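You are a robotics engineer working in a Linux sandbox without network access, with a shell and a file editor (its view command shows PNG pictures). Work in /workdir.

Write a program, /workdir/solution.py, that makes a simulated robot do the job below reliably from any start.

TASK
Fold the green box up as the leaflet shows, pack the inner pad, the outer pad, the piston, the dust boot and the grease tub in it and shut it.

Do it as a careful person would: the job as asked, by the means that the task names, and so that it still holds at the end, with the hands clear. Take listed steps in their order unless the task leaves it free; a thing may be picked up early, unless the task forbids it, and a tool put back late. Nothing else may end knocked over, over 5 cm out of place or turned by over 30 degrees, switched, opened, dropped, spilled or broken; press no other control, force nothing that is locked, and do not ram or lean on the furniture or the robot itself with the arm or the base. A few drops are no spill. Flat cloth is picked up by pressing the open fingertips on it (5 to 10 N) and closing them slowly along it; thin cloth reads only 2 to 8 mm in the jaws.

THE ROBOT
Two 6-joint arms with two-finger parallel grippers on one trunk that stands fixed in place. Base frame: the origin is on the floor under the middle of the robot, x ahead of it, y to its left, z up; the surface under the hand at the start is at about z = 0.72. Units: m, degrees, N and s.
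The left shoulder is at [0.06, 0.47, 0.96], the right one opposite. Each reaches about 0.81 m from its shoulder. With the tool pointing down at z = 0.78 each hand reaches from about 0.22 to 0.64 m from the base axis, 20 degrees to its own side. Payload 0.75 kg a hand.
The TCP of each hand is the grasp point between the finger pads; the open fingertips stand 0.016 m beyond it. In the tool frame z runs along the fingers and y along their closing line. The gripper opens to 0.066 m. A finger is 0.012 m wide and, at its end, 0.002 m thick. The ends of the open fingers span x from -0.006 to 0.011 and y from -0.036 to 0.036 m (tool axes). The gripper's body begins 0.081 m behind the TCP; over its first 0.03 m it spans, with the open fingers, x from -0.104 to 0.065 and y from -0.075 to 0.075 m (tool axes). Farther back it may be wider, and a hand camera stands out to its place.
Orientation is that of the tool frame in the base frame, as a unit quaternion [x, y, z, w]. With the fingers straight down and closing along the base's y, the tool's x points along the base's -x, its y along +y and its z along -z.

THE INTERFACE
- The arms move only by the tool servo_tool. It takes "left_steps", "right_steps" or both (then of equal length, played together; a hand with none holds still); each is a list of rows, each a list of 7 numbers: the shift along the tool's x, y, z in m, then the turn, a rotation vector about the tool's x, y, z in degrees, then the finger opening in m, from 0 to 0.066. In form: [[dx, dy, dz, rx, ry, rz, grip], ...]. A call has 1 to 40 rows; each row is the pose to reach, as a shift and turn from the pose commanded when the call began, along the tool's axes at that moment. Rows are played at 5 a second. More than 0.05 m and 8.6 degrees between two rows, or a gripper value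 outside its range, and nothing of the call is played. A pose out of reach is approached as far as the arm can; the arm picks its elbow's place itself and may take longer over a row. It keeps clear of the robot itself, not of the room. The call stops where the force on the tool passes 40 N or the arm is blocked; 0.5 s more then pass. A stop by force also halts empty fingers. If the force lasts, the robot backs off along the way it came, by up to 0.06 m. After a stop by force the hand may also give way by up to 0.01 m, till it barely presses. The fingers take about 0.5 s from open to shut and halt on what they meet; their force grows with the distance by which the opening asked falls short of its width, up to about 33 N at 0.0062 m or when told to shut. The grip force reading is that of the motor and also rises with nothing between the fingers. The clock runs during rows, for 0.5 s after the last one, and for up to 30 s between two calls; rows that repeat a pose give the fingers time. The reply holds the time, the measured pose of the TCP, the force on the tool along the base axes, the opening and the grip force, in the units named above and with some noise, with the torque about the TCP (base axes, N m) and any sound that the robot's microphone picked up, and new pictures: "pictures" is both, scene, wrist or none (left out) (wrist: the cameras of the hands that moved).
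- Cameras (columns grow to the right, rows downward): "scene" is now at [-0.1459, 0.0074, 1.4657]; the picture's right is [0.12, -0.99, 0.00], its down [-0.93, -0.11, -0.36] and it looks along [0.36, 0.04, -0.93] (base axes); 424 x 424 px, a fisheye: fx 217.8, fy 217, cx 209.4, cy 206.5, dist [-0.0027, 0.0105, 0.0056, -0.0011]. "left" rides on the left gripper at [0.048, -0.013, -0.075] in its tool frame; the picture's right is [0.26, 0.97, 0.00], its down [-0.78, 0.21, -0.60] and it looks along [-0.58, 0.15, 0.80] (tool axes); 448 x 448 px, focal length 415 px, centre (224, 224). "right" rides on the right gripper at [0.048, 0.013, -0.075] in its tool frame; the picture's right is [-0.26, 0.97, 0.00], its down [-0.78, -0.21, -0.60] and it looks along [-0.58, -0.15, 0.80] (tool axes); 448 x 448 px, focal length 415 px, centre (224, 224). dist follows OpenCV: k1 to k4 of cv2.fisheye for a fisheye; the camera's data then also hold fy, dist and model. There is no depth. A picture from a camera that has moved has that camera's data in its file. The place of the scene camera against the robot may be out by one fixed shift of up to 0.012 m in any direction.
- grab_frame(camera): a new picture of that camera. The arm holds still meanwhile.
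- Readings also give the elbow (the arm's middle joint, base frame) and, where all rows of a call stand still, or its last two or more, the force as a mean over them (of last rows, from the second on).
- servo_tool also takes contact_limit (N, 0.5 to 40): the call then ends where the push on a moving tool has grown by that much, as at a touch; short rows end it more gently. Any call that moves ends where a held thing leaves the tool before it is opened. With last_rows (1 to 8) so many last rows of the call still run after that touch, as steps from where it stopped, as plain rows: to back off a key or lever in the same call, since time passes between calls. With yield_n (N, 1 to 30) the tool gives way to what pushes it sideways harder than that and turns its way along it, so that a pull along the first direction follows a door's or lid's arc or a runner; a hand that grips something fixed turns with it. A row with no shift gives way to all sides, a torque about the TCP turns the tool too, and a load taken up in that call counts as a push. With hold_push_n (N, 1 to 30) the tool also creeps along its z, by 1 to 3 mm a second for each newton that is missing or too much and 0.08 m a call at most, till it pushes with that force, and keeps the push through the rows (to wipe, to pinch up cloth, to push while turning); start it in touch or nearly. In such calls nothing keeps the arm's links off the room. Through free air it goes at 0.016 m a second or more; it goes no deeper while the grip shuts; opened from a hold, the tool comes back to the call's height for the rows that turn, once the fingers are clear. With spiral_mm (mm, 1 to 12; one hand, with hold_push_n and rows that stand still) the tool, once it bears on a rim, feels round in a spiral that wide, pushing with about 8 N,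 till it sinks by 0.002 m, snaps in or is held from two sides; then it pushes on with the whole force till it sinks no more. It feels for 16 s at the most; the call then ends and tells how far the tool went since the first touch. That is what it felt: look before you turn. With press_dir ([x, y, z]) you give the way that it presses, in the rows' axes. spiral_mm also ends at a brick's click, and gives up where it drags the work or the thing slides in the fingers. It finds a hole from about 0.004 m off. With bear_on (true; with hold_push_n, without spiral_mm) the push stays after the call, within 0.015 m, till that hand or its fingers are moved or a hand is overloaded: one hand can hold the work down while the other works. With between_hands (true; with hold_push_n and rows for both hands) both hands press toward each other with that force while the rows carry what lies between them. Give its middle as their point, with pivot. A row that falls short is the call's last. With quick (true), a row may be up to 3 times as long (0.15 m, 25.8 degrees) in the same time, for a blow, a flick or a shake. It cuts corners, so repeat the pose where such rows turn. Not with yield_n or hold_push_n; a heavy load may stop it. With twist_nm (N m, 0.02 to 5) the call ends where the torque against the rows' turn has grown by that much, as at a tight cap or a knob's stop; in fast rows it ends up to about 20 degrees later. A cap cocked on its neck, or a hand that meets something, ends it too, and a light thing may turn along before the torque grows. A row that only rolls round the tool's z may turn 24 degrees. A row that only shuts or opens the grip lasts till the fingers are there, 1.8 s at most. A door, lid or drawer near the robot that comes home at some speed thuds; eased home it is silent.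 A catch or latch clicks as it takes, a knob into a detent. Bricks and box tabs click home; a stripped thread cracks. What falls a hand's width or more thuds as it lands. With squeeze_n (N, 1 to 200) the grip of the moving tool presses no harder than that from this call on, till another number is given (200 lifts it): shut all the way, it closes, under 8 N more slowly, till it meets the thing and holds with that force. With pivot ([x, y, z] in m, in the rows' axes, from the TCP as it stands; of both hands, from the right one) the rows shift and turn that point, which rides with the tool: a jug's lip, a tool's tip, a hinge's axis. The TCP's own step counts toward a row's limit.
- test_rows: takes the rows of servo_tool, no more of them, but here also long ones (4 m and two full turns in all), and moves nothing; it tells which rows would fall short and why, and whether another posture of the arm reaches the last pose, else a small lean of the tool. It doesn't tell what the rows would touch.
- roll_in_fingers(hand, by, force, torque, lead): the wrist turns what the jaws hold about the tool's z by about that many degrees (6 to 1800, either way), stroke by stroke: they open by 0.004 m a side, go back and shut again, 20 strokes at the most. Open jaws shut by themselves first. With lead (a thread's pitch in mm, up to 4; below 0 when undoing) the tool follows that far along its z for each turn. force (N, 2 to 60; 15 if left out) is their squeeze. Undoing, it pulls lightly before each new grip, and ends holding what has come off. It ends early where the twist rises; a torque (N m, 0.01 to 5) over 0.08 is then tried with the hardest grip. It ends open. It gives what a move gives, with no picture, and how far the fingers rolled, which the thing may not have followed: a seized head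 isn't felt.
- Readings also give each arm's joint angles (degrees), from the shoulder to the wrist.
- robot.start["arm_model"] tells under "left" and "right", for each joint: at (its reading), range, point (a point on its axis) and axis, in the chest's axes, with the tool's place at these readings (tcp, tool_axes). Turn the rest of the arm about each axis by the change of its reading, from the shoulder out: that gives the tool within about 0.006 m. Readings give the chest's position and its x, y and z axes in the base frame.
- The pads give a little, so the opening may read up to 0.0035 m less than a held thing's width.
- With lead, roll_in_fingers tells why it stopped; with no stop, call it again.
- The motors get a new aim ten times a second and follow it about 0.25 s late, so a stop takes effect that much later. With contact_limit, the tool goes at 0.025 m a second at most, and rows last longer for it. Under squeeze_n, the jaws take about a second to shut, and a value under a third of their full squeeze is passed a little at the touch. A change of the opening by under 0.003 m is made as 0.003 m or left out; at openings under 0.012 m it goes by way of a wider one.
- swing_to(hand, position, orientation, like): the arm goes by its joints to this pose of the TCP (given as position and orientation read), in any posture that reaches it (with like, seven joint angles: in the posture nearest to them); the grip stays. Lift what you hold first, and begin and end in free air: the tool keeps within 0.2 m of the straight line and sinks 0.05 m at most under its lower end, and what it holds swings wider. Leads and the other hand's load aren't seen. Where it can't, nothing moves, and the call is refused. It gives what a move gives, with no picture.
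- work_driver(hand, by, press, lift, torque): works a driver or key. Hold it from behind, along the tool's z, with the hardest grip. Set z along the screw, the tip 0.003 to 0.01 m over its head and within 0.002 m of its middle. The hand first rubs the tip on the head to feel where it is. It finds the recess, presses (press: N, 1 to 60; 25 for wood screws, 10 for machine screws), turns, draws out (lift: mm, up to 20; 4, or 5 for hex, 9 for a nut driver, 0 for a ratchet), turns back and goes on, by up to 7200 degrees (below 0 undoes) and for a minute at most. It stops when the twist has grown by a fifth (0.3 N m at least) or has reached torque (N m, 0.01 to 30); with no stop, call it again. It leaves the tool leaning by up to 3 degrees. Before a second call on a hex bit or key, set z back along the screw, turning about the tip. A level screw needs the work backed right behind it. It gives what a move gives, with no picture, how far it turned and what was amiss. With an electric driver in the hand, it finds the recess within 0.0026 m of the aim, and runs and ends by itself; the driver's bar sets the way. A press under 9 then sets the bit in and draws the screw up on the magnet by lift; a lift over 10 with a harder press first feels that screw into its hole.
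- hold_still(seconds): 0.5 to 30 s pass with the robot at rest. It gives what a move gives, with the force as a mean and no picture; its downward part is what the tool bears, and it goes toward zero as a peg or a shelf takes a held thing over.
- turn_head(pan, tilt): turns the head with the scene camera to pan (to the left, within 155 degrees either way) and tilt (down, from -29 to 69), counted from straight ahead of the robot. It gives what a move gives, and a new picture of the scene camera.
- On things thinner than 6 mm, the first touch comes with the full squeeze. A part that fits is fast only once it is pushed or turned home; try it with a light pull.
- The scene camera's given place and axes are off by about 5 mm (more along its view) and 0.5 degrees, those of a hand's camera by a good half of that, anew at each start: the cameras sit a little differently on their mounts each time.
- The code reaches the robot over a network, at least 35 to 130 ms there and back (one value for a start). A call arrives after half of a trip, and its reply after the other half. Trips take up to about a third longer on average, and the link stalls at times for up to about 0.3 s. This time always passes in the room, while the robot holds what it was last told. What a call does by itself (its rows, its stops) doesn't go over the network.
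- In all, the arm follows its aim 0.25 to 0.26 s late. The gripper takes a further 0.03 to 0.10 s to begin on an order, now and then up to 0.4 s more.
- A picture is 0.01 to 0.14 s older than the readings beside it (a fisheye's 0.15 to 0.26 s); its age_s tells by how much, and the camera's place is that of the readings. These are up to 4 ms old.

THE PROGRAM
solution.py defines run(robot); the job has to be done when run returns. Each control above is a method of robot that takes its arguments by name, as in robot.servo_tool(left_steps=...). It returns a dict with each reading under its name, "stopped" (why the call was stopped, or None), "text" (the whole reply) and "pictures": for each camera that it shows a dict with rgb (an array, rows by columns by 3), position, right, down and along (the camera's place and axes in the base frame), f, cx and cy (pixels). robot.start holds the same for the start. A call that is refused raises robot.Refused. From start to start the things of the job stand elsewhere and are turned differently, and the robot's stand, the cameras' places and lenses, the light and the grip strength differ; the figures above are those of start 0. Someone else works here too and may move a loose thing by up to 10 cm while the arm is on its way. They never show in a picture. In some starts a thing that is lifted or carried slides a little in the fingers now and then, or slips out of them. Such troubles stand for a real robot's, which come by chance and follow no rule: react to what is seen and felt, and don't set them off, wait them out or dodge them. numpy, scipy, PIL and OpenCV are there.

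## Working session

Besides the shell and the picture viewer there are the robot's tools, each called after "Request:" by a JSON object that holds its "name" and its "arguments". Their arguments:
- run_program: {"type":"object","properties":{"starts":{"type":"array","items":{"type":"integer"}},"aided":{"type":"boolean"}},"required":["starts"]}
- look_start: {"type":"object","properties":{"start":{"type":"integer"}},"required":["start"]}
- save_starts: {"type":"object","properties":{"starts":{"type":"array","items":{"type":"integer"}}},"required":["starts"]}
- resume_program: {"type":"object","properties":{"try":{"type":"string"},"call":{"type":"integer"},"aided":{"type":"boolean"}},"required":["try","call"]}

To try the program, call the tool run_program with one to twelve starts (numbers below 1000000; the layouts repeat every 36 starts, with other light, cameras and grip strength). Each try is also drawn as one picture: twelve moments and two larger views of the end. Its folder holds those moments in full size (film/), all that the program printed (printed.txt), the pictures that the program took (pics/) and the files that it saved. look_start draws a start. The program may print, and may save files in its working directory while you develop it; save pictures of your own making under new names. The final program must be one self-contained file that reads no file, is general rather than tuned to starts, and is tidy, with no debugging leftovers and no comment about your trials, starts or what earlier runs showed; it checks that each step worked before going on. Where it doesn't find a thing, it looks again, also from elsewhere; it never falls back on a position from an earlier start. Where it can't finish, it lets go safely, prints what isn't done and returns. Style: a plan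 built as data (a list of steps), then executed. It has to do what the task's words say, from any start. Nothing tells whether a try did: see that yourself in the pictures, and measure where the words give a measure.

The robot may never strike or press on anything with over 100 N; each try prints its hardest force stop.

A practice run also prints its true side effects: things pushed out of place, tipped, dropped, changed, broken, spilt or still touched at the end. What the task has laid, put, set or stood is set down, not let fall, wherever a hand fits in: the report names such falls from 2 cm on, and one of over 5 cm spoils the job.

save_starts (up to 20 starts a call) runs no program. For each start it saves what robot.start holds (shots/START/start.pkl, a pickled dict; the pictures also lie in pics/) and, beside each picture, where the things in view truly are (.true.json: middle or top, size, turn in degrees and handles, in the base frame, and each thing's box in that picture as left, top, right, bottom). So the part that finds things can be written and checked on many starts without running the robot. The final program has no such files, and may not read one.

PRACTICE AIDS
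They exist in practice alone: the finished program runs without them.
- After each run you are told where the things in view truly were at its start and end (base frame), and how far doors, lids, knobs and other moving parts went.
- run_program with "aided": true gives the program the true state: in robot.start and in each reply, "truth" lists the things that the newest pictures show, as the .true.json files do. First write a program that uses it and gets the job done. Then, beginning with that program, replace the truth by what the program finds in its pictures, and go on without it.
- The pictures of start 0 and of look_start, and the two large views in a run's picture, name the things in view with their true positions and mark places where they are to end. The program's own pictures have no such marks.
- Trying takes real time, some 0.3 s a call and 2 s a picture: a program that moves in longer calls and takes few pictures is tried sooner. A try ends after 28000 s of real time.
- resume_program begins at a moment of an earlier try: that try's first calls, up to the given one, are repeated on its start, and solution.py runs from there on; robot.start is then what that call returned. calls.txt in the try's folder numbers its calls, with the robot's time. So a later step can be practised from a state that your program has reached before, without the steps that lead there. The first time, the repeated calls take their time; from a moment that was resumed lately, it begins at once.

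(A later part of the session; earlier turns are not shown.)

Request:
{"name": "run_program", "arguments": {"starts": [0,17,7,29], "aided": true}}

```text
start 0: the program ran to its end; ended at 1306 s after 640 calls; force stops 13, the hardest at 53 N; side effects: pad box lid is still touched; picture: runs/066_start0/film.png
truly, at the start (base frame, m): green box middle [0.376, 0.179, 0.721], turned -1.0 degrees; inner pad middle [0.486, -0.064, 0.728], turned 117.0 degrees; green box inside top [0.376, 0.181, 0.723], turned -1.0 degrees; outer pad middle [0.583, -0.132, 0.728], turned 77.0 degrees; piston middle [0.508, -0.175, 0.733], turned 29.0 degrees; dust boot middle [0.361, -0.133, 0.728], turned -50.0 degrees; grease tub middle [0.39, -0.053, 0.732], turned -138.0 degrees; green box left side middle [0.251, 0.18, 0.721], turned to 0.0 degrees (shut 90.0, open 0.0); green box front wall middle [0.375, 0.078, 0.721], turned to -0.0 degrees (shut 90.0, open 0.0); green box left front ear middle [0.25, 0.078, 0.721], turned to -0.0 degrees (shut 90.0, open 0.0); green box wall top middle [0.375, 0.051, 0.721], turned to -0.0 degrees (shut 90.0, open 0.0); green box inner wall middle [0.374, 0.024, 0.721], turned to -0.0 degrees (shut 90.0, open 0.0); green box back wall middle [0.378, 0.28, 0.721], turned to -0.0 degrees (shut 90.0, open 0.0); green box left back ear middle [0.252, 0.281, 0.721], turned to 0.0 degrees (shut 90.0, open 0.0); coolant outlet middle [0.283, -0.273, 0.749], turned -90.0 degrees; green box right side middle [0.502, 0.177, 0.721], turned to 0.0 degrees (shut 90.0, open 0.0)
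truly, at the end (base frame, m): green box middle [0.342, 0.105, 0.721], turned 1.0 degrees; inner pad middle [0.536, -0.25, 0.728], turned 60.0 degrees; green box inside top [0.342, 0.106, 0.723], turned 1.0 degrees; outer pad middle [0.583, -0.132, 0.728], turned 77.0 degrees; piston middle [0.56, -0.334, 0.733], turned 118.0 degrees; green box lid middle [0.337, 0.301, 0.721], turned to 0.0 degrees (shut 90.0, open 0.0); green box left front ear middle [0.271, 0.029, 0.747], turned to 88.9 degrees (shut 90.0, open 0.0); green box left side middle [0.24, 0.102, 0.746], turned to 88.0 degrees (shut 90.0, open 0.0); green box back wall middle [0.34, 0.205, 0.721], turned to -0.0 degrees (shut 90.0, open 0.0); green box front wall middle [0.345, 0.005, 0.727], turned to 14.0 degrees (shut 90.0, open 0.0); green box inner wall middle [0.345, -0.004, 0.756], turned to 66.0 degrees (shut 90.0, open 0.0); green box left back ear middle [0.265, 0.177, 0.746], turned to 87.3 degrees (shut 90.0, open 0.0); green box wall top middle [0.345, -0.02, 0.736], turned to 54.8 degrees (shut 90.0, open 0.0); green box right back ear middle [0.415, 0.182, 0.745], turned to 86.0 degrees (shut 90.0, open 0.0); green box left lid wing middle [0.222, 0.301, 0.722], turned to 0.4 degrees (shut 90.0, open 0.0); green box lid flap middle [0.335, 0.392, 0.722], turned to 0.2 degrees (shut 90.0, open 0.0)
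truly, parts that move: green box left side turns from 90 (shut) to 0 (open) degrees: 0 at the start, 0 to 149.4 on the way, 88 at the end; green box front wall turns from 90 (shut) to 0 (open) degrees: -0 at the start, -0.2 to 90.5 on the way, 14 at the end; green box left front ear turns from 90 (shut) to 0 (open) degrees: -0 at the start, -39.4 to 172 on the way, 88.9 at the end; green box wall top turns from 90 (shut) to 0 (open) degrees: -0 at the start, -0.3 to 97.3 on the way, 54.8 at the end; green box inner wall turns from 90 (shut) to 0 (open) degrees: -0 at the start, -0 to 111.7 on the way, 66 at the end; green box back wall turns from 90 (shut) to 0 (open) degrees: -0 at the start, -0.3 to 0.6 on the way, -0 at the end; green box left back ear turns from 90 (shut) to 0 (open) degrees: 0 at the start, -39.4 to 172 on the way, 87.3 at the end; green box right side turns from 90 (shut) to 0 (open) degrees: 0 at the start, 0 to 158.6 on the way, 90.6 at the end
earL 89.5 fearR 89.4 front 19.2 inner 70.4 top 71.0 | 336 74 721 y1 t0
603  fit 129 0.66 moved 7 -16 0.2 err -4 -30 -0.1  sideR 93(91) inner 100(66) front 91(34)
inner wall right [ 0.   -0.05 -1.  ] cost 0.01 slack 19 gap 47 q [60. 44. 67. -5. 70. 61.]
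stopped: stopped in row 1 (right hand): the force on the tool passed its limit at 40 N (the readings are from after the stop); the commanded pose is now the measured one []
608 seat       tip -2 -77 7.4 miss -2.2 -3.3 -12.6 F -3 -2 22 w 16.9 g 7 | bearR 86.1 fearL 89.0 fearR 88.2 front -0.1 inner 102.4 top 82.1 | 338 82 722 y2 t0
609 seat       tip -2 -77 7.3 miss -2.1 -3.4 -12.7 F -1 -3 22 w 16.9 g 8 |  | 338 82 722 y2 t0
610 seat       tip -2 -77 7.2 miss -2.0 -3.3 -12.8 F 0 0 30 w 16.6 g 7 |  | 338 82 722 y2 t0
stopped: stopped in row 4 (right hand): the force on the tool passed its limit at 40 N (the readings are from after the stop); the commanded pose is now the measured one []
611 seat       tip -2 -77 7.8 miss 0.0 0.0 0.0 F -1 -4 3 w 15.3 g 3 | inner 101.9 | 338 82 722 y2 t0
612 seat       tip -0 -73 20.8 miss -0.1 0.6 0.8 F 3 3 -6 w 0.0 g 5 | fearR 86.7 front 4.5 inner 76.9 top 65.2 | 339 86 722 y2 t0
613 seat       tip -0 -73 21.0 miss -0.4 0.3 1.0 F 1 2 0 w 0.0 g 5 | top 64.2 | 339 86 722 y2 t0
614 seat       tip -1 -75 17.5 miss -1.0 -1.7 -2.5 F 3 1 6 w 0.0 g 5 | front -0.0 | 339 86 722 y2 t0
618  fit 89 0.42 moved 4 5 0.9 err -3 -42 -0.1  fearR 80(87) inner 100(66) front 91(13)
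head 0.54 20 110 0.75 58
621  fit 4 0.06 moved 1 -2 -0.8 err -2 8 -0.9  top 80(55) inner 100(66) front 89(13)
head 0.55 112 113 0.68 5
624  fit 19 0.26 moved -3 3 0.1 err -6 12 0.1  sideR 93(91) fearL 88(98) top 80(55) inner 100(66) front 90(13)
head 0.37 46 47 0.70 6
627  fit 41 0.55 moved 2 -6 0.3 err -1 3 0.3  sideR 93(91) sideL 82(88) fearL 86(89) top 80(55) inner 100(66) front 89(13)
head 0.49 77 72 0.73 4
fold the front wall up and roll the inner wall over: the box does not look as it should
head 0.82 172 174 0.77 4
635  fit 167 0.72 moved -3 -8 0.1 err -6 6 0.1  inner 102(66)
box right [ 0.08  0.19 -0.98] cost 2.17 slack 13 gap 15 q [69. 51. 59. -4. 57. 92.]
box left [ 0.  0. -1.] cost 0.00 slack 19 gap 59 q [ 38.  16. 123.  -3.  39.  -1.]
head 0.45 73 73 0.80 7
stopped: stopped in row 7 (right hand): the force on the tool passed its limit at 40 N (the readings are from after the stop); the commanded pose is now the measured one []
fold the front wall up and roll the inner wall over: the box does not slide
GAVE UP

start 17: the program ran to its end; ended at 1334 s after 682 calls; force stops 2, the hardest at 50 N; side effects: pad box lid is still touched; picture: runs/066_start17/film.png
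truly, at the start (base frame, m): green box middle [0.433, 0.109, 0.721], turned -3.0 degrees; inner pad middle [0.274, -0.047, 0.728], turned 151.0 degrees; green box inside top [0.433, 0.111, 0.723], turned -3.0 degrees; outer pad middle [0.416, -0.133, 0.728], turned 27.0 degrees; piston middle [0.252, -0.162, 0.733], turned 159.0 degrees; dust boot middle [0.59, -0.194, 0.728], turned 90.0 degrees; grease tub middle [0.508, -0.15, 0.732], turned -98.0 degrees; coolant outlet middle [0.283, -0.273, 0.749], turned -90.0 degrees; rusty thermostat middle [0.498, -0.443, 0.745], turned -90.0 degrees; new thermostat middle [0.368, -0.443, 0.745], turned -90.0 degrees; green box left side middle [0.307, 0.116, 0.721], turned to 0.0 degrees (shut 90.0, open 0.0); green box left back ear middle [0.313, 0.216, 0.721], turned to 0.0 degrees (shut 90.0, open 0.0); green box left front ear middle [0.303, 0.013, 0.721], turned to -0.0 degrees (shut 90.0, open 0.0); green box back wall middle [0.438, 0.21, 0.721], turned to -0.0 degrees (shut 90.0, open 0.0); green box front wall middle [0.428, 0.009, 0.721], turned to -0.0 degrees (shut 90.0, open 0.0); green box left lid wing middle [0.328, 0.314, 0.721], turned to 0.0 degrees (shut 90.0, open 0.0)
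truly, at the end (base frame, m): green box middle [0.407, -0.1, 0.722], turned 0.0 degrees; green box inside top [0.407, -0.098, 0.723], turned 0.0 degrees; piston middle [0.313, -0.371, 0.733], turned 128.0 degrees; green box lid middle [0.408, 0.096, 0.721], turned to 0.1 degrees (shut 90.0, open 0.0); green box back wall middle [0.407, 0.001, 0.721], turned to -0.1 degrees (shut 90.0, open 0.0); green box lid flap middle [0.408, 0.187, 0.722], turned to 0.5 degrees (shut 90.0, open 0.0); green box right lid wing middle [0.523, 0.099, 0.722], turned to 0.6 degrees (shut 90.0, open 0.0); green box left lid wing middle [0.292, 0.1, 0.722], turned to 0.9 degrees (shut 90.0, open 0.0); green box left back ear middle [0.333, -0.026, 0.745], turned to 88.8 degrees (shut 90.0, open 0.0); green box left side middle [0.305, -0.1, 0.746], turned to 90.4 degrees (shut 90.0, open 0.0); green box right side middle [0.509, -0.101, 0.746], turned to 88.7 degrees (shut 90.0, open 0.0); green box inner wall middle [0.406, -0.17, 0.747], turned to 99.7 degrees (shut 90.0, open 0.0); green box wall top middle [0.406, -0.174, 0.77], turned to 79.3 degrees (shut 90.0, open 0.0); leaflet middle [0.698, 0.217, 0.853], turned -86.0 degrees; coolant outlet middle [0.283, -0.273, 0.749], turned -90.0 degrees
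truly, parts that move: green box left side turns from 90 (shut) to 0 (open) degrees: 0 at the start, 0 to 154.8 on the way, 90.4 at the end; green box left back ear turns from 90 (shut) to 0 (open) degrees: 0 at the start, -59 to 172 on the way, 88.8 at the end; green box left front ear turns from 90 (shut) to 0 (open) degrees: -0 at the start, -59 to 172 on the way, 89.6 at the end; green box back wall turns from 90 (shut) to 0 (open) degrees: -0 at the start, -0.2 to 0.4 on the way, -0.1 at the end; green box front wall turns from 90 (shut) to 0 (open) degrees: -0 at the start, -0.1 to 90.6 on the way, 89.5 at the end; green box left lid wing turns from 90 (shut) to 0 (open) degrees: 0 at the start, 0 to 2.2 on the way, 0.9 at the end; green box lid flap turns from 90 (shut) to 0 (open) degrees: 0 at the start, 0 to 0.6 on the way, 0.5 at the end; green box inner wall turns from 90 (shut) to 0 (open) degrees: -0 at the start, -0 to 109.4 on the way, 99.7 at the end
 w 48.3 g 0 |  | 402 -101 722 y-1 t0
610  fit 140 0.92 moved -0 -0 -0.2 err -4 4 0.4 wingL 1(1) 42/43 
wingL left [ 0.05 -0.14 -0.99] cost 1.00 slack 14 gap 16 q [ 54.  22. 114.   4.  33. 140.]
613 work       tip -103 228 11.3 miss -1.0 1.6 -3.2 F -13 7 15 w 45.2 g 0 | wingL 2.2 | 403 -102 722 y-1 t0
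616  fit 142 0.93 moved 0 -1 -0.2 err -4 3 0.4 wingL 3(2) 42/43 
fold the left lid wing up: it stands at 3 degrees
head 0.96 261 261 0.87 4
622  fit 210 0.78 moved 1 1 -0.0 err -3 3 0.2  
box right [ 0.  0. -1.] cost 1.20 slack 23 gap 28 q [47. 39. 80. -1. 60.  2.]
box left [ 0.  0. -1.] cost 0.03 slack 20 gap 39 q [48. 43. 72. -0. 62. 45.]
head 0.75 182 182 0.74 6
slide {'left': [1.0, -4.0], 'right': [-0.0, 2.0]}
slide {'left': [2.0, -4.0], 'right': [-0.0, 2.0]}
slide {'left': [3.0, -2.0], 'right': [-0.0, 1.0]}
634  fit 136 0.89 moved -2 4 -0.5 err -5 3 0.3  wingL -3(2)
box right [ 0.  0. -1.] cost 1.20 slack 23 gap 28 q [48. 40. 79. -1. 60.  2.]
box left [ 0.  0. -1.] cost 0.03 slack 21 gap 40 q [48. 42. 76. -0. 60. 45.]
head 0.74 182 182 0.74 4
slide {'left': [-0.0, -1.0], 'right': [-2.0, 4.0]}
slide {'left': [-0.0, -0.0], 'right': [-2.0, 4.0]}
slide {'left': [-0.0, 0.0], 'right': [-2.0, 4.0]}
646  fit 133 0.93 moved 2 -1 0.4 err -5 3 0.2  wingL -3(2)
pair cost 3.91
lid right [-0.    0.62 -0.79] cost 0.89 slack 10 gap 19 q [51. 52. 65. 37. 39. 28.]
head 0.82 188 188 0.71 5
wingL left [ 0.06 -0.14 -0.99] cost 2.53 slack 14 gap 9 q [ 55.  22. 114.   3.  33. 142.]
655 work       tip -104 225 12.3 miss -2.2 -0.5 -3.6 F -10 1 13 w 44.8 g 0 | wingL 0.4 | 404 -99 722 y0 t0
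658  fit 141 0.92 moved 1 1 0.1 err -4 4 0.3 wingL 2(1) 43/43 
wingL left [ 0.06 -0.14 -0.99] cost 1.06 slack 14 gap 14 q [ 55.  22. 115.   3.  33. 143.]
664 work       tip -106 227 11.5 miss -3.9 1.0 -2.9 F -16 6 15 w 48.3 g 0 | wingL 2.2 | 404 -99 722 y0 t0
667  fit 139 0.90 moved 2 -0 -0.2 err -4 4 0.4 wingL 3(2) 42/43 
wingL left [ 0.06 -0.14 -0.99] cost 1.01 slack 14 gap 15 q [ 55.  22. 114.   3.  33. 142.]
673 work       tip -105 226 11.3 miss -3.2 -0.1 -2.7 F -16 7 16 w 48.3 g 0 | wingL 0.4 | 406 -100 722 y0 t0
676  fit 139 0.89 moved 1 -1 -0.2 err -4 4 0.4 wingL 1(1) 41/43 
wingL left [ 0.06 -0.14 -0.99] cost 1.00 slack 14 gap 13 q [ 55.  22. 114.   3.  33. 142.]
679 work       tip -106 228 11.7 miss -3.6 1.6 -2.8 F -16 8 16 w 47.5 g 0 | wingL 0.9 | 407 -100 722 y0 t0
682  fit 146 0.93 moved 0 0 0.1 err -4 4 0.5 wingL 2(1) 43/43 
fold the left lid wing up: it stands at 2 degrees
GAVE UP

start 7: the program ran to its end; ended at 1538 s after 794 calls; force stops 6, the hardest at 56 N; side effects: pad box is still touched; picture: runs/066_start7/film.png
truly, at the start (base frame, m): green box middle [0.309, 0.112, 0.721], turned -12.0 degrees; inner pad middle [0.23, -0.126, 0.728], turned -8.0 degrees; green box inside top [0.309, 0.114, 0.723], turned -12.0 degrees; outer pad middle [0.342, -0.134, 0.728], turned 124.0 degrees; piston middle [0.528, -0.19, 0.733], turned 104.0 degrees; dust boot middle [0.538, -0.092, 0.728], turned 97.0 degrees; grease tub middle [0.493, 0.011, 0.732], turned 131.0 degrees; green box inner wall middle [0.278, -0.04, 0.721], turned to -0.0 degrees (shut 90.0, open 0.0); green box right front ear middle [0.411, -0.013, 0.721], turned to -0.0 degrees (shut 90.0, open 0.0); coolant outlet middle [0.233, -0.323, 0.749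], turned -90.0 degrees; green box back wall middle [0.329, 0.211, 0.721], turned to -0.0 degrees (shut 90.0, open 0.0); green box wall top middle [0.283, -0.013, 0.721], turned to -0.0 degrees (shut 90.0, open 0.0); green box right side middle [0.432, 0.087, 0.721], turned to 0.0 degrees (shut 90.0, open 0.0); green box front wall middle [0.289, 0.013, 0.721], turned to -0.0 degrees (shut 90.0, open 0.0); green box right back ear middle [0.452, 0.185, 0.721], turned to 0.0 degrees (shut 90.0, open 0.0); green box lid middle [0.348, 0.305, 0.721], turned to 0.0 degrees (shut 90.0, open 0.0)
truly, at the end (base frame, m): green box middle [0.319, 0.062, 0.721], turned -1.0 degrees; inner pad middle [0.478, -0.271, 0.728], turned 74.0 degrees; green box inside top [0.319, 0.064, 0.723], turned -1.0 degrees; outer pad middle [0.503, -0.378, 0.728], turned -136.0 degrees; piston middle [0.528, -0.19, 0.733], turned 104.0 degrees; dust boot middle [0.55, -0.296, 0.728], turned 8.0 degrees; green box back wall middle [0.32, 0.163, 0.721], turned to 0.2 degrees (shut 90.0, open 0.0); green box right back ear middle [0.394, 0.136, 0.745], turned to 85.5 degrees (shut 90.0, open 0.0); green box left back ear middle [0.246, 0.137, 0.745], turned to 87.7 degrees (shut 90.0, open 0.0); green box right side middle [0.42, 0.061, 0.746], turned to 91.4 degrees (shut 90.0, open 0.0); green box left side middle [0.218, 0.063, 0.746], turned to 91.3 degrees (shut 90.0, open 0.0); green box inner wall middle [0.318, -0.058, 0.761], turned to 51.2 degrees (shut 90.0, open 0.0); green box lid middle [0.321, 0.258, 0.722], turned to -0.2 degrees (shut 90.0, open 0.0); green box right front ear middle [0.39, -0.014, 0.745], turned to 86.9 degrees (shut 90.0, open 0.0); green box wall top middle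 [0.317, -0.063, 0.736], turned to 42.9 degrees (shut 90.0, open 0.0); green box left front ear middle [0.246, -0.012, 0.745], turned to 86.9 degrees (shut 90.0, open 0.0)
truly, parts that move: green box inner wall turns from 90 (shut) to 0 (open) degrees: -0 at the start, -0 to 110.3 on the way, 51.2 at the end; green box right front ear turns from 90 (shut) to 0 (open) degrees: -0 at the start, -73.1 to 172 on the way, 86.9 at the end; green box back wall turns from 90 (shut) to 0 (open) degrees: -0 at the start, -0.4 to 0.4 on the way, 0.2 at the end; green box wall top turns from 90 (shut) to 0 (open) degrees: -0 at the start, -0.2 to 98.6 on the way, 42.9 at the end; green box right side turns from 90 (shut) to 0 (open) degrees: 0 at the start, 0 to 159.3 on the way, 91.4 at the end; green box front wall turns from 90 (shut) to 0 (open) degrees: -0 at the start, -0.1 to 90.5 on the way, 13.7 at the end; green box right back ear turns from 90 (shut) to 0 (open) degrees: 0 at the start, -73.1 to 168.1 on the way, 85.5 at the end; green box lid turns from 90 (shut) to 0 (open) degrees: 0 at the start, -0.4 to 0 on the way, -0.2 at the end
, 'right': [4.0, 0.0]}
slide {'left': [3.0, -1.0], 'right': [4.0, 0.0]}
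slide {'left': [4.0, 0.0], 'right': [4.0, 0.0]}
753  fit 177 0.62 moved -1 -0 -0.1 err 7 -3 0.5  top 83(43) inner 102(51) front 110(15)
floor left [-0.   -0.56 -0.83] cost 0.02 slack 17 gap 23 q [ 43.  23. 120.  62.  28. -16.]
head 0.67 94 94 0.63 3
inner wall right [-0.   -0.05 -1.  ] cost 0.04 slack 18 gap 29 q [59. 45. 64.  2. 76. 62.]
760 seat       tip -0 -75 17.2 miss -0.3 -2.0 -2.8 F 3 5 3 w 0.0 g 6 | front 14.9 | 318 62 721 y-1 t0
761 seat       tip -0 -76 17.0 miss -0.5 -2.3 -3.0 F 3 4 2 w 0.0 g 6 |  | 318 62 721 y-1 t0
762 seat       tip -2 -79 9.3 miss -1.7 -5.6 -10.7 F -4 -7 3 w 0.0 g 6 |  | 318 62 721 y-1 t0
763 seat       tip -3 -82 2.8 miss -2.8 -8.4 -17.2 F -4 -6 5 w 0.0 g 6 | front 14.2 | 318 62 721 y-1 t0
764 seat       tip -3 -80 3.9 miss -2.7 -7.2 -16.1 F 5 8 -3 w 0.0 g 6 |  | 318 62 721 y-1 t0
765 seat       tip -3 -81 3.2 miss -2.9 -7.8 -16.8 F -2 -3 4 w 0.0 g 6 |  | 318 62 721 y-1 t0
766 seat       tip -3 -82 1.0 miss -3.1 -8.6 -19.0 F 2 4 13 w 0.0 g 6 | front -0.0 | 318 62 721 y-1 t0
769  fit 58 0.67 moved 0 1 0.1 err 6 -1 0.5  top 83(43) inner 102(51) front 98(14)
inner wall right [ 0.   -0.05 -1.  ] cost 0.00 slack 18 gap 28 q [59. 45. 64.  2. 76. 61.]
775 seat       tip -1 -76 17.9 miss -1.2 -2.4 -2.1 F -9 -17 3 w 0.2 g 0 | front 13.7 | 319 62 721 y-1 t0
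776 seat       tip -1 -75 18.0 miss -1.1 -2.0 -2.0 F -8 -15 3 w 0.2 g 0 |  | 319 62 721 y-1 t0
777 seat       tip -2 -77 12.0 miss -2.5 -4.0 -8.0 F -4 -7 3 w 0.2 g 0 |  | 319 62 721 y-1 t0
778 seat       tip -4 -80 4.2 miss -4.3 -7.0 -15.8 F 3 4 4 w 0.2 g 0 |  | 319 62 721 y-1 t0
779 seat       tip -4 -80 4.8 miss -4.4 -7.2 -15.2 F -3 -6 -3 w 0.2 g 0 |  | 319 62 721 y-1 t0
780 seat       tip -5 -80 6.5 miss -4.5 -7.2 -13.5 F -9 -14 4 w 0.2 g 0 |  | 319 62 721 y-1 t0
781 seat       tip -5 -82 1.9 miss -5.3 -9.1 -18.1 F 2 5 8 w 0.2 g 0 | front 7.1 | 319 62 721 y-1 t0
784  fit 18 0.45 moved -2 -0 -0.6 err 3 -1 0.1  top 80(43) inner 100(51) front 97(14)
head 0.35 50 30 0.72 10
787  fit 87 0.41 moved 3 10 0.8 err 8 9 1.4  sideR 95(91) sideL 88(91) top 80(43) inner 100(51) front 88(14)
head 0.51 92 92 0.87 10
790  fit 84 0.46 moved -3 14 1.3 err 6 19 0.3  top 81(43) inner 100(51) front 77(14)
head 0.57 93 72 0.60 2
793  fit 84 0.58 moved -3 2 1.6 err 6 17 0.6  sideL 95(91) top 80(43) inner 100(51)
head 0.56 93 74 0.60 3
fold the front wall up and roll the inner wall over: the box does not look as it should
GAVE UP

start 29: the program ran to its end; ended at 555 s after 299 calls; force stops 1, the hardest at 50 N; side effects: none; picture: runs/066_start29/film.png
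truly, at the start (base frame, m): green box middle [0.345, 0.189, 0.721], turned 8.0 degrees; inner pad middle [0.241, -0.111, 0.728], turned 83.0 degrees; green box inside top [0.344, 0.19, 0.723], turned 8.0 degrees; outer pad middle [0.591, -0.037, 0.728], turned 14.0 degrees; piston middle [0.314, -0.107, 0.733], turned -152.0 degrees; dust boot middle [0.499, -0.02, 0.728], turned 70.0 degrees; grease tub middle [0.255, -0.007, 0.732], turned -108.0 degrees; green box back wall middle [0.33, 0.288, 0.721], turned to -0.0 degrees (shut 90.0, open 0.0); green box right side middle [0.469, 0.206, 0.721], turned to 0.0 degrees (shut 90.0, open 0.0); green box front wall middle [0.359, 0.089, 0.721], turned to -0.0 degrees (shut 90.0, open 0.0); green box right back ear middle [0.455, 0.305, 0.721], turned to 0.0 degrees (shut 90.0, open 0.0); green box left side middle [0.22, 0.171, 0.721], turned to 0.0 degrees (shut 90.0, open 0.0); green box wall top middle [0.363, 0.062, 0.721], turned to -0.0 degrees (shut 90.0, open 0.0); green box right front ear middle [0.483, 0.105, 0.721], turned to -0.0 degrees (shut 90.0, open 0.0); green box lid middle [0.317, 0.383, 0.721], turned to 0.0 degrees (shut 90.0, open 0.0); green box inner wall middle [0.366, 0.035, 0.721], turned to -0.0 degrees (shut 90.0, open 0.0)
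truly, at the end (base frame, m): green box middle [0.406, 0.007, 0.721], turned -8.0 degrees; inner pad middle [0.34, -0.386, 0.728], turned 150.0 degrees; green box inside top [0.406, 0.009, 0.723], turned -8.0 degrees; outer pad middle [0.591, -0.037, 0.728], turned 14.0 degrees; piston middle [0.521, -0.245, 0.733], turned 178.0 degrees; dust boot middle [0.531, -0.32, 0.728], turned 102.0 degrees; grease tub middle [0.446, -0.411, 0.732], turned -138.0 degrees; green box lid middle [0.434, 0.201, 0.722], turned to -0.0 degrees (shut 90.0, open 0.0); green box inner wall middle [0.384, -0.146, 0.722], turned to 0.1 degrees (shut 90.0, open 0.0); green box wall top middle [0.388, -0.12, 0.722], turned to -0.1 degrees (shut 90.0, open 0.0); green box front wall middle [0.392, -0.093, 0.722], turned to 0.0 degrees (shut 90.0, open 0.0); green box back wall middle [0.421, 0.107, 0.722], turned to 0.0 degrees (shut 90.0, open 0.0); green box lid flap middle [0.447, 0.291, 0.722], turned to 0.3 degrees (shut 90.0, open 0.0); green box right lid wing middle [0.549, 0.188, 0.722], turned to 0.3 degrees (shut 90.0, open 0.0); green box right front ear middle [0.51, -0.105, 0.746], turned to -37.0 degrees (shut 90.0, open 0.0); green box left front ear middle [0.275, -0.073, 0.745], turned to -31.0 degrees (shut 90.0, open 0.0)
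truly, parts that move: green box back wall turns from 90 (shut) to 0 (open) degrees: -0 at the start, -0.1 to 0.4 on the way, 0 at the end; green box right side turns from 90 (shut) to 0 (open) degrees: 0 at the start, 0 to 158.9 on the way, 91.6 at the end; green box front wall turns from 90 (shut) to 0 (open) degrees: -0 at the start, -0.1 to 0.1 on the way, 0 at the end; green box right back ear turns from 90 (shut) to 0 (open) degrees: 0 at the start, -72.1 to 0.3 on the way, -37 at the end; green box left side turns from 90 (shut) to 0 (open) degrees: 0 at the start, 0 to 155.8 on the way, 86.4 at the end; green box wall top turns from 90 (shut) to 0 (open) degrees: -0 at the start, -0.1 to -0 on the way, -0.1 at the end; green box right front ear turns from 90 (shut) to 0 (open) degrees: -0 at the start, -72.2 to -0 on the way, -37 at the end; green box lid turns from 90 (shut) to 0 (open) degrees: 0 at the start, -0.5 to 0.1 on the way, -0 at the end
': [2.0, 1.0]}
slide {'left': [4.0, -2.0], 'right': [2.0, 0.0]}
slide {'left': [5.0, -1.0], 'right': [3.0, 0.0]}
234  fit 74 0.74 moved -3 2 -1.0 err 6 7 0.3  
box right [ 0.  0. -1.] cost 0.00 slack 19 gap 59 q [48. 43. 73. -2. 67.  1.]
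box left [ 0.  0. -1.] cost 0.00 slack 33 gap 64 q [ 32.  28. 101.   4.  51.  -2.]
head 0.85 244 245 0.87 7
slide {'left': [-0.0, -0.0], 'right': [-1.0, 1.0]}
243  fit 84 0.75 moved 0 -0 -0.1 err 6 7 0.2  
pair cost 3.34
floor right [ 0.    0.29 -0.96] cost 0.03 slack 17 gap 15 q [57. 47. 67.  9. 55. 52.]
head 0.73 257 256 0.87 7
bearL left [-0.   -0.53 -0.85] cost 2.17 slack 15 gap 18 q [  40.   14.  133.   72.   27. -112.]
stopped: stopped in row 7 (left hand): the force on the tool passed its limit at 50 N (the readings are from after the stop); the commanded pose is now the measured one []
254  fit 127 0.87 moved 5 -10 -3.0 err 4 7 0.5 bearL -26(-26) 36/36 
bearL left [-0.03 -0.53 -0.85] cost 2.14 slack 16 gap 15 q [  41.   17.  129.   69.   28. -110.]
258 bearL      tip -100 38 31.2 miss 3.9 2.2 -0.7 F 2 -0 3 w 3.9 g 25 | bearL 172.0 fearL -31.0 sideL 87.7 | 410 10 722 y-9 t0
261  fit 56 0.37 moved 1 15 -5.1 err 9 59 0.1 bearL 2(88) 5/20 sideL 74(86)
head 0.38 144 176 0.86 48
264  fit 110 0.92 moved 8 6 0.1 err 5 7 0.4 bearL 88(88) 27/29 
== 10 fold the left front ear in | call 269 t 486
box right [ 0.  0. -1.] cost 0.00 slack 19 gap 17 q [45. 35. 89. -2. 59.  0.]
box left [ 0.  0. -1.] cost 0.00 slack 27 gap 59 q [35. 35. 89.  4. 57. -0.]
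head 0.84 248 247 0.88 11
fold the left front ear in: the box has been moved
head 0.93 315 313 0.86 1
277  fit 164 0.74 moved 9 5 -0.2 err 6 8 0.5  
box right [ 0.  0. -1.] cost 0.00 slack 19 gap 17 q [45. 35. 89. -2. 59. -0.]
box left [ 0.  0. -1.] cost 0.00 slack 27 gap 59 q [35. 35. 89.  4. 57. -0.]
head 0.84 249 249 0.88 11
fold the left front ear in: the box has been moved
head 0.93 314 312 0.86 1
286  fit 160 0.72 moved 9 5 -0.2 err 6 8 0.5  
box right [ 0.  0. -1.] cost 0.00 slack 19 gap 17 q [45. 35. 88. -2. 59. -0.]
box left [ 0.  0. -1.] cost 0.00 slack 27 gap 59 q [35. 35. 89.  4. 57. -1.]
head 0.84 248 248 0.88 11
fold the left front ear in: the box has been moved
head 0.94 314 311 0.85 2
295  fit 169 0.75 moved 9 5 -0.2 err 6 7 0.4  
box right [ 0.  0. -1.] cost 0.00 slack 19 gap 16 q [45. 35. 89. -2. 59. -0.]
box left [ 0.  0. -1.] cost 0.00 slack 27 gap 59 q [35. 35. 89.  4. 57. -0.]
head 0.85 248 248 0.88 11
fold the left front ear in: the box has been moved
GAVE UP
```

```bash
cd /workdir; cat runs/066_start0/printed.txt | cut -c1-175 | grep -v '^slide\|^box \|^pair\|^head' | sed -n '1,135p'
```

```text
== 0 find the blank | call 0 t 0
calibration ['l', 'l', 'l', 'r', 'r', 'r'] [0.2 0.3 0.4 0.2 0.3 0.2]
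== 1 find the parts | call 22 t 40
parts {'inner pad': ([0.481, -0.061], 0.92), 'outer pad': ([0.578, -0.129], 0.83), 'piston': ([0.503, -0.173], 0.95), 'dust boot': ([0.356, -0.13], 0.87), 'grease tub': ([0.38
== 2 clear the inner pad out of the way | call 37 t 68
inner pad right cost 2.83 z [-0.08  0.15 -0.98] [ 0.481 -0.061] -> [ 0.532 -0.248] 60
look inner pad 0.87 [-1.  2.]
47 grip       tip 115 -238 2.8 miss 2.0 -0.9 -0.8 F 20 19 -2 w 41.6 g 20 |  | 376 179 721 y-1 t0
48 up         tip 112 -242 40.1 miss -1.2 -4.6 -8.6 F -3 -3 -9 w 41.6 g 20 |  | 376 179 721 y-1 t0
55 down       tip 168 -426 2.8 miss 0.2 -0.2 -0.9 F -9 -5 9 w 41.6 g 20 |  | 376 179 721 y-1 t0
put inner pad 0.91 (array([1.2, 1.2]), 1)
== 3 clear the outer pad out of the way | call 59 t 99
== 4 clear the piston out of the way | call 60 t 101
piston right cost 0.41 z [ 0.  0. -1.] [ 0.503 -0.173] -> [ 0.556 -0.332] 90
look piston 0.99 [ 1.  -0.6]
68 grip       tip 139 -352 10.0 miss -0.0 0.3 1.2 F 11 9 0 w 33.5 g 12 |  | 376 179 721 y-1 t0
69 up         tip 136 -354 50.2 miss -2.1 -1.7 -3.6 F -4 -2 -9 w 33.5 g 12 |  | 376 179 721 y-1 t0
74 down       tip 192 -510 9.7 miss -0.1 0.4 0.9 F -14 -6 8 w 33.5 g 12 |  | 376 179 721 y-1 t0
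put piston 0 False
== 5 clear the dust boot out of the way | call 79 t 135
dust boot right cost 0.57 z [ 0.  0. -1.] [ 0.356 -0.13 ] -> [ 0.424 -0.404] -30
look dust boot 0.89 [ 0. -1.]
86 grip       tip -8 -310 3.6 miss 1.9 1.3 0.8 F -10 -12 4 w 37.4 g 5 |  | 376 179 721 y-1 t0
87 up         tip -9 -310 47.7 miss 1.7 1.3 -0.1 F -3 -2 -8 w 37.4 g 4 |  | 376 179 721 y-1 t0
92 down       tip 58 -584 3.0 miss -2.1 -0.3 0.2 F -2 -1 12 w 37.4 g 4 |  | 376 179 721 y-1 t0
put dust boot 0.94 (array([-3.4, -0.4]), 30)
== 6 clear the grease tub out of the way | call 96 t 164
grease tub right cost 0.72 z [ 0.  0. -1.] [ 0.384 -0.051] -> [ 0.508 -0.38 ] -30
look grease tub 0.97 [0.4 0.6]
106 grip       tip 18 -230 6.2 miss 0.3 1.0 -0.6 F -8 -9 2 w 33.3 g 9 |  | 376 179 721 y-1 t0
107 up         tip 19 -229 51.3 miss 0.9 2.2 -0.5 F 1 3 -8 w 33.3 g 8 |  | 376 179 721 y-1 t0
112 down       tip 143 -559 6.8 miss -1.5 -0.0 -0.0 F 1 -0 10 w 33.3 g 9 |  | 376 179 721 y-1 t0
put grease tub 0.87 (array([-1.8, -0.4]), 30)
== 7 fold the right side up | call 116 t 196
128  fit 161 0.88 moved 4 8 -0.5 err -7 2 0.1  
140  fit 152 0.86 moved 2 -1 -0.7 err -8 3 0.1  
floor right [ 0.    0.41 -0.91] cost 0.03 slack 19 gap 52 q [60. 43. 76. 14. 40. 51.]
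sideR left [-0.06  0.   -1.  ] cost 0.04 slack 15 gap 18 q [ 37.  48.  64.  -1.  68. -55.]
147 work       tip 114 57 14.4 miss 0.9 7.0 -2.4 F 12 -1 -0 w 48.9 g 5 | sideR 33.9 | 366 109 721 y1 t0
150  fit 141 0.97 moved -1 2 2.1 err -5 2 0.1 sideR 13(13) 89/90 
sideR left [-0.09 -0.   -1.  ] cost 0.00 slack 16 gap 15 q [ 36.  49.  65.   0.  68. -54.]
156 work       tip 41 48 24.6 miss 5.2 -1.9 5.4 F 9 -4 14 w 66.0 g 0 | bearR -4.4 fearR -4.4 sideR 137.3 | 363 111 721 y3 t0
162 held       tip 34 48 15.4 miss -1.9 -1.9 -3.8 F 0 3 13 w 66.0 g 0 | bearR -70.7 fearR -70.7 sideR 158.6 | 363 112 721 y3 t0
165  fit 168 0.72 moved -3 3 2.0 err -5 2 0.1 sideR 91(91) 107/164 
== 8 fold the left side up | call 170 t 305
181  fit 103 0.76 moved -6 4 0.7 err -8 3 0.2  
190  fit 127 0.81 moved 2 1 0.6 err -7 3 0.1  
floor right [-0.01  0.52 -0.86] cost 0.13 slack 14 gap 25 q [  45.   48.   69.   29.   43. -154.]
sideL left [ 0.06  0.   -1.  ] cost 0.02 slack 21 gap 16 q [ 59.  29. 100.  -7.  47. -28.]
201 work       tip -115 51 12.5 miss -1.0 1.4 -4.4 F -15 7 12 w 46.8 g 0 | fearR -34.1 sideR 90.7 | 426 58 721 y1 t0
204  fit 159 0.96 moved 2 -1 -0.4 err -7 3 -0.1 sideL 1(0) 84/85 
sideL left [ 0.06  0.   -1.  ] cost 0.00 slack 21 gap 16 q [ 59.  30. 100.  -7.  47. -29.]
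208 work       tip -115 51 12.2 miss -1.7 0.8 -4.4 F -15 9 14 w 47.6 g 0 |  | 427 57 721 y0 t0
211  fit 160 0.95 moved 1 -1 -0.2 err -7 2 -0.1 sideL 1(0) 86/87 
sideL left [ 0.06 -0.   -1.  ] cost 0.00 slack 21 gap 17 q [ 59.  30.  99.  -6.  47. -29.]
214 work       tip -114 52 11.4 miss -0.5 1.6 -5.0 F -15 11 14 w 45.5 g 0 |  | 428 57 721 y0 t0
217  fit 158 0.93 moved 1 -0 -0.2 err -7 3 0.1 sideL 1(0) 85/87 
sideL left [ 0.06 -0.   -1.  ] cost 0.00 slack 20 gap 17 q [ 59.  30.  99.  -6.  47. -29.]
220 work       tip -115 51 12.1 miss -1.3 1.2 -4.4 F -15 11 15 w 46.3 g 0 |  | 429 56 721 y0 t0
stopped: stopped in row 2 (left hand): the force on the tool passed its limit at 40 N (the readings are from after the stop); the commanded pose is now the measured one []
224  fit 158 0.95 moved 2 0 -0.5 err -7 3 -0.1 sideL 0(0) 84/85 
fold the left side up: it stands at 0 degrees
232  fit 126 0.73 moved -1 -0 0.1 err -8 3 0.1  
244  fit 118 0.78 moved -1 -1 -0.6 err -8 2 0.1  
floor right [ 0.    0.41 -0.91] cost 0.23 slack 13 gap 30 q [  47.   49.   65.   18.   49. -142.]
sideL left [ 0.06 -0.   -1.  ] cost 0.02 slack 21 gap 13 q [ 60.  29. 100.  -7.  47. -29.]
254 work       tip -113 52 12.1 miss 0.4 1.6 -4.5 F -15 10 12 w 46.8 g 0 |  | 424 57 721 y-1 t0
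257  fit 157 0.93 moved 2 0 -0.3 err -7 3 0.0 sideL 0(0) 85/86 
sideL left [ 0.06 -0.   -1.  ] cost 0.00 slack 21 gap 13 q [ 59.  29. 100.  -6.  47. -30.]
263 work       tip -116 50 12.8 miss -2.2 -0.3 -3.9 F -18 9 14 w 48.6 g 0 | sideL 5.6 | 425 57 721 y-1 t0
266  fit 147 0.93 moved 1 0 -0.1 err -6 3 0.1 sideL 6(6) 75/75 
sideL left [ 0.09 -0.   -1.  ] cost 0.00 slack 28 gap 14 q [ 60.  30. 102.  -9.  44. -27.]
272 work       tip -36 49 23.6 miss -0.3 -1.0 4.5 F -18 17 17 w 66.0 g 1 | bearL -11.2 fearL -11.3 sideL 141.3 | 431 55 721 y-3 t0
278 held       tip -34 49 20.2 miss 2.4 -1.0 1.1 F -9 8 14 w 66.0 g 1 | bearL -39.4 fearL -39.4 sideL 149.4 | 431 55 721 y-3 t0
281  fit 151 0.69 moved 6 -1 -1.7 err -6 3 0.2 sideL 88(88) 99/166 
== 9 fold the left back ear in | call 286 t 526
294  fit 193 0.75 moved 1 1 -1.8 err -7 2 0.2  
303  fit 189 0.74 moved 1 -0 -0.4 err -6 2 0.2  
floor right [ 0.    0.29 -0.96] cost 0.03 slack 17 gap 15 q [58. 48. 65.  8. 52. 55.]
bearL left [-0.   -0.53 -0.85] cost 2.40 slack 13 gap 17 q [  42.   15.  132.   64.   24. -109.]
310 bearL      tip -101 34 30.9 miss 0.5 -1.7 -0.8 F -6 5 7 w 9.4 g 9 | bearL 172.0 fearL -17.5 sideL 82.7 | 425 57 721 y-1 t0
313  fit 111 0.88 moved 2 -3 -0.8 err -5 1 0.1 bearL 88(88) 49/56 
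== 10 fold the left front ear in | call 318 t 604
floor left [-0.01 -0.29 -0.96] cost 0.02 slack 20 gap 13 q [49. 32. 95. 14. 40. 36.]
fearL right [-0.11  0.53 -0.84] cost 2.65 slack 17 gap 16 q [ 53.  27. 109.  48.  30. -78.]
stopped: stopped in row 8 (right hand): the force on the tool passed its limit at 40 N (the readings are from after the stop); the commanded pose is now the measured one []
327  fit 98 0.92 moved 5 12 2.7 err -6 1 -0.2 fearL -14(-14) 35/36 
fearL right [-0.02  0.63 -0.78] cost 2.85 slack 12 gap 17 q [  54.   28.  113.   73.   22. -104.]
330 fearL      tip -105 -34 32.0 miss 2.9 0.8 -0.0 F -7 -10 6 w 0.0 g 10 | bearL 87.9 fearL 2.5 sideL 79.0 sideR 90.2 | 416 141 721 y29 t0
333  fit 1 0.02 moved 0 -1 0.4 err -29 -71 -30.2 fearL 18(2) 0/20 sideL 75(79)
336  fit 76 0.92 moved 4 -1 0.3 err -4 4 0.1 fearL 3(2) 19/23 
fold the left front ear in: it stands at 3 degrees
345  fit 150 0.82 moved -2 2 -0.0 err -5 6 0.2  
359  fit 163 0.83 moved -1 4 4.4 err -8 2 0.3  
371  fit 157 0.81 moved -1 -1 0.2 err -8 2 0.3  
floor left [ 0.   -0.29 -0.96] cost 0.02 slack 19 gap 13 q [50. 32. 96. 14. 39. 38.]
fearL right [-0.12  0.53 -0.84] cost 2.65 slack 18 gap 16 q [ 53.  27. 109.  48.  31. -80.]
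377 fearL      tip -102 -36 32.3 miss 1.1 0.7 -0.0 F -6 -10 6 w 10.4 g 10 | fearL 172.0 sideL 82.9 sideR 89.5 wingL 0.5 | 424 57 721 y0 t0
380  fit 87 0.80 moved 4 -1 -1.1 err -3 1 -0.9 fearL 90(89) 43/54 
== 11 stand the left side upright | call 385 t 756
floor left [-0.01 -0.41 -0.91] cost 0.01 slack 25 gap 17 q [39. 36. 90. 26. 41. 19.]
sideL right [ 0.17 -0.   -0.98] cost 0.05 slack 19 gap 21 q [ 70.  44.  69. -14.  63.  76.]
392  fit 240 0.88 moved -2 1 1.0 err -6 2 0.2 sideL 76(76) 129/142 
stand the left side upright: it stands at 76 degrees
398  fit 179 0.81 moved -1 -0 0.2 err -7 1 0.4  
floor left [ 0.   -0.41 -0.91] cost 0.00 slack 23 gap 15 q [39. 35. 92. 26. 39. 20.]
sideL right [ 0.17  0.   -0.98] cost 0.05 slack 20 gap 21 q [ 70.  43.  70. -14.  62.  75.]
405  fit 209 0.92 moved 2 -0 -0.4 err -5 1 -0.0 sideL 76(76) 161/172 
stand the left side upright: it stands at 76 degrees
411  fit 176 0.80 moved -2 -0 0.3 err -7 2 0.2  
floor left [ 0.   -0.41 -0.91] cost 0.00 slack 23 gap 15 q [39. 35. 91. 26. 40. 20.]
sideL right [ 0.17  0.   -0.98] cost 0.05 slack 20 gap 21 q [ 70.  43.  70. -14.  62.  75.]
418  fit 204 0.90 moved 2 -0 -0.3 err -5 2 -0.1 sideL 77(77) 155/168 
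stand the left side upright: it stands at 77 degrees
424  fit 175 0.80 moved -2 -0 0.3 err -8 2 0.3  
floor left [ 0.   -0.41 -0.91] cost 0.00 slack 23 gap 16 q [39. 35. 91. 26. 40. 20.]
sideL right [ 0.17  0.   -0.98] cost 0.05 slack 20 gap 21 q [ 70.  43.  70. -14.  62.  75.]
431  fit 185 0.88 moved 2 -0 -0.3 err -5 2 0.0 sideL 89(89) 138/153 
== 12 fold the right back ear in | call 435 t 872
446  fit 172 0.61 moved 6 -1 -1.1 err -7 2 0.1  
458  fit 175 0.60 moved 2 0 -0.8 err -7 2 0.2  
461  fit 210 0.83 moved 3 -0 -0.7 err -6 1 0.2  
floor right [ 0.    0.41 -0.91] cost 1.57 slack 11 gap 10 q [ 53.  49.  66.  16.  47. 134.]
bearR left [-0.14 -0.27 -0.95] cost 0.85 slack 23 gap 15 q [ 31.  40.  79.  18.  59. -71.]
468 bearR      tip 102 37 33.1 miss 0.5 -0.7 1.9 F -11 11 5 w 11.7 g 0 | bearR -34.6 fearL 88.7 sideR 84.4 | 334 58 721 y-1 t0
471  fit 179 0.95 moved 0 -3 0.9 err -6 -0 -0.1 bearR -34(-34) 35/40 
bearR left [-0.13 -0.27 -0.95] cost 0.83 slack 22 gap 13 q [ 33.  43.  74.  17.  61. -67.]
474 bearR      tip 100 37 32.0 miss -0.3 -0.5 0.8 F -15 12 4 w 12.2 g 0 | bearR 168.2 fearR -33.6 | 334 57 721 y0 t0
477  fit 195 0.90 moved 0 -1 0.1 err -6 -1 -0.1 bearR 87(87) 58/72 
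== 13 fold the right front ear in | call 482 t 980
floor left [ 0.   -0.29 -0.96] cost 0.02 slack 23 gap 13 q [46. 37. 87. 14. 44. 36.]
fearR right [-0.12  0.53 -0.84] cost 1.78 slack 13 gap 16 q [ 37.  48.  70.  34.  53. -74.]
488 fearR      tip 106 -36 33.3 miss 4.5 -0.7 1.9 F -7 -7 3 w 11.2 g 2 | bearR 86.6 fearR -26.1 sideR 80.7 | 336 58 721 y0 t0
491  fit 121 0.79 moved 3 4 -0.2 err -4 2 0.0 fearR -26(-26) 29/33 
fearR right [-0.12  0.53 -0.84] cost 1.97 slack 12 gap 12 q [ 38.  52.  62.  32.  55. -70.]
```

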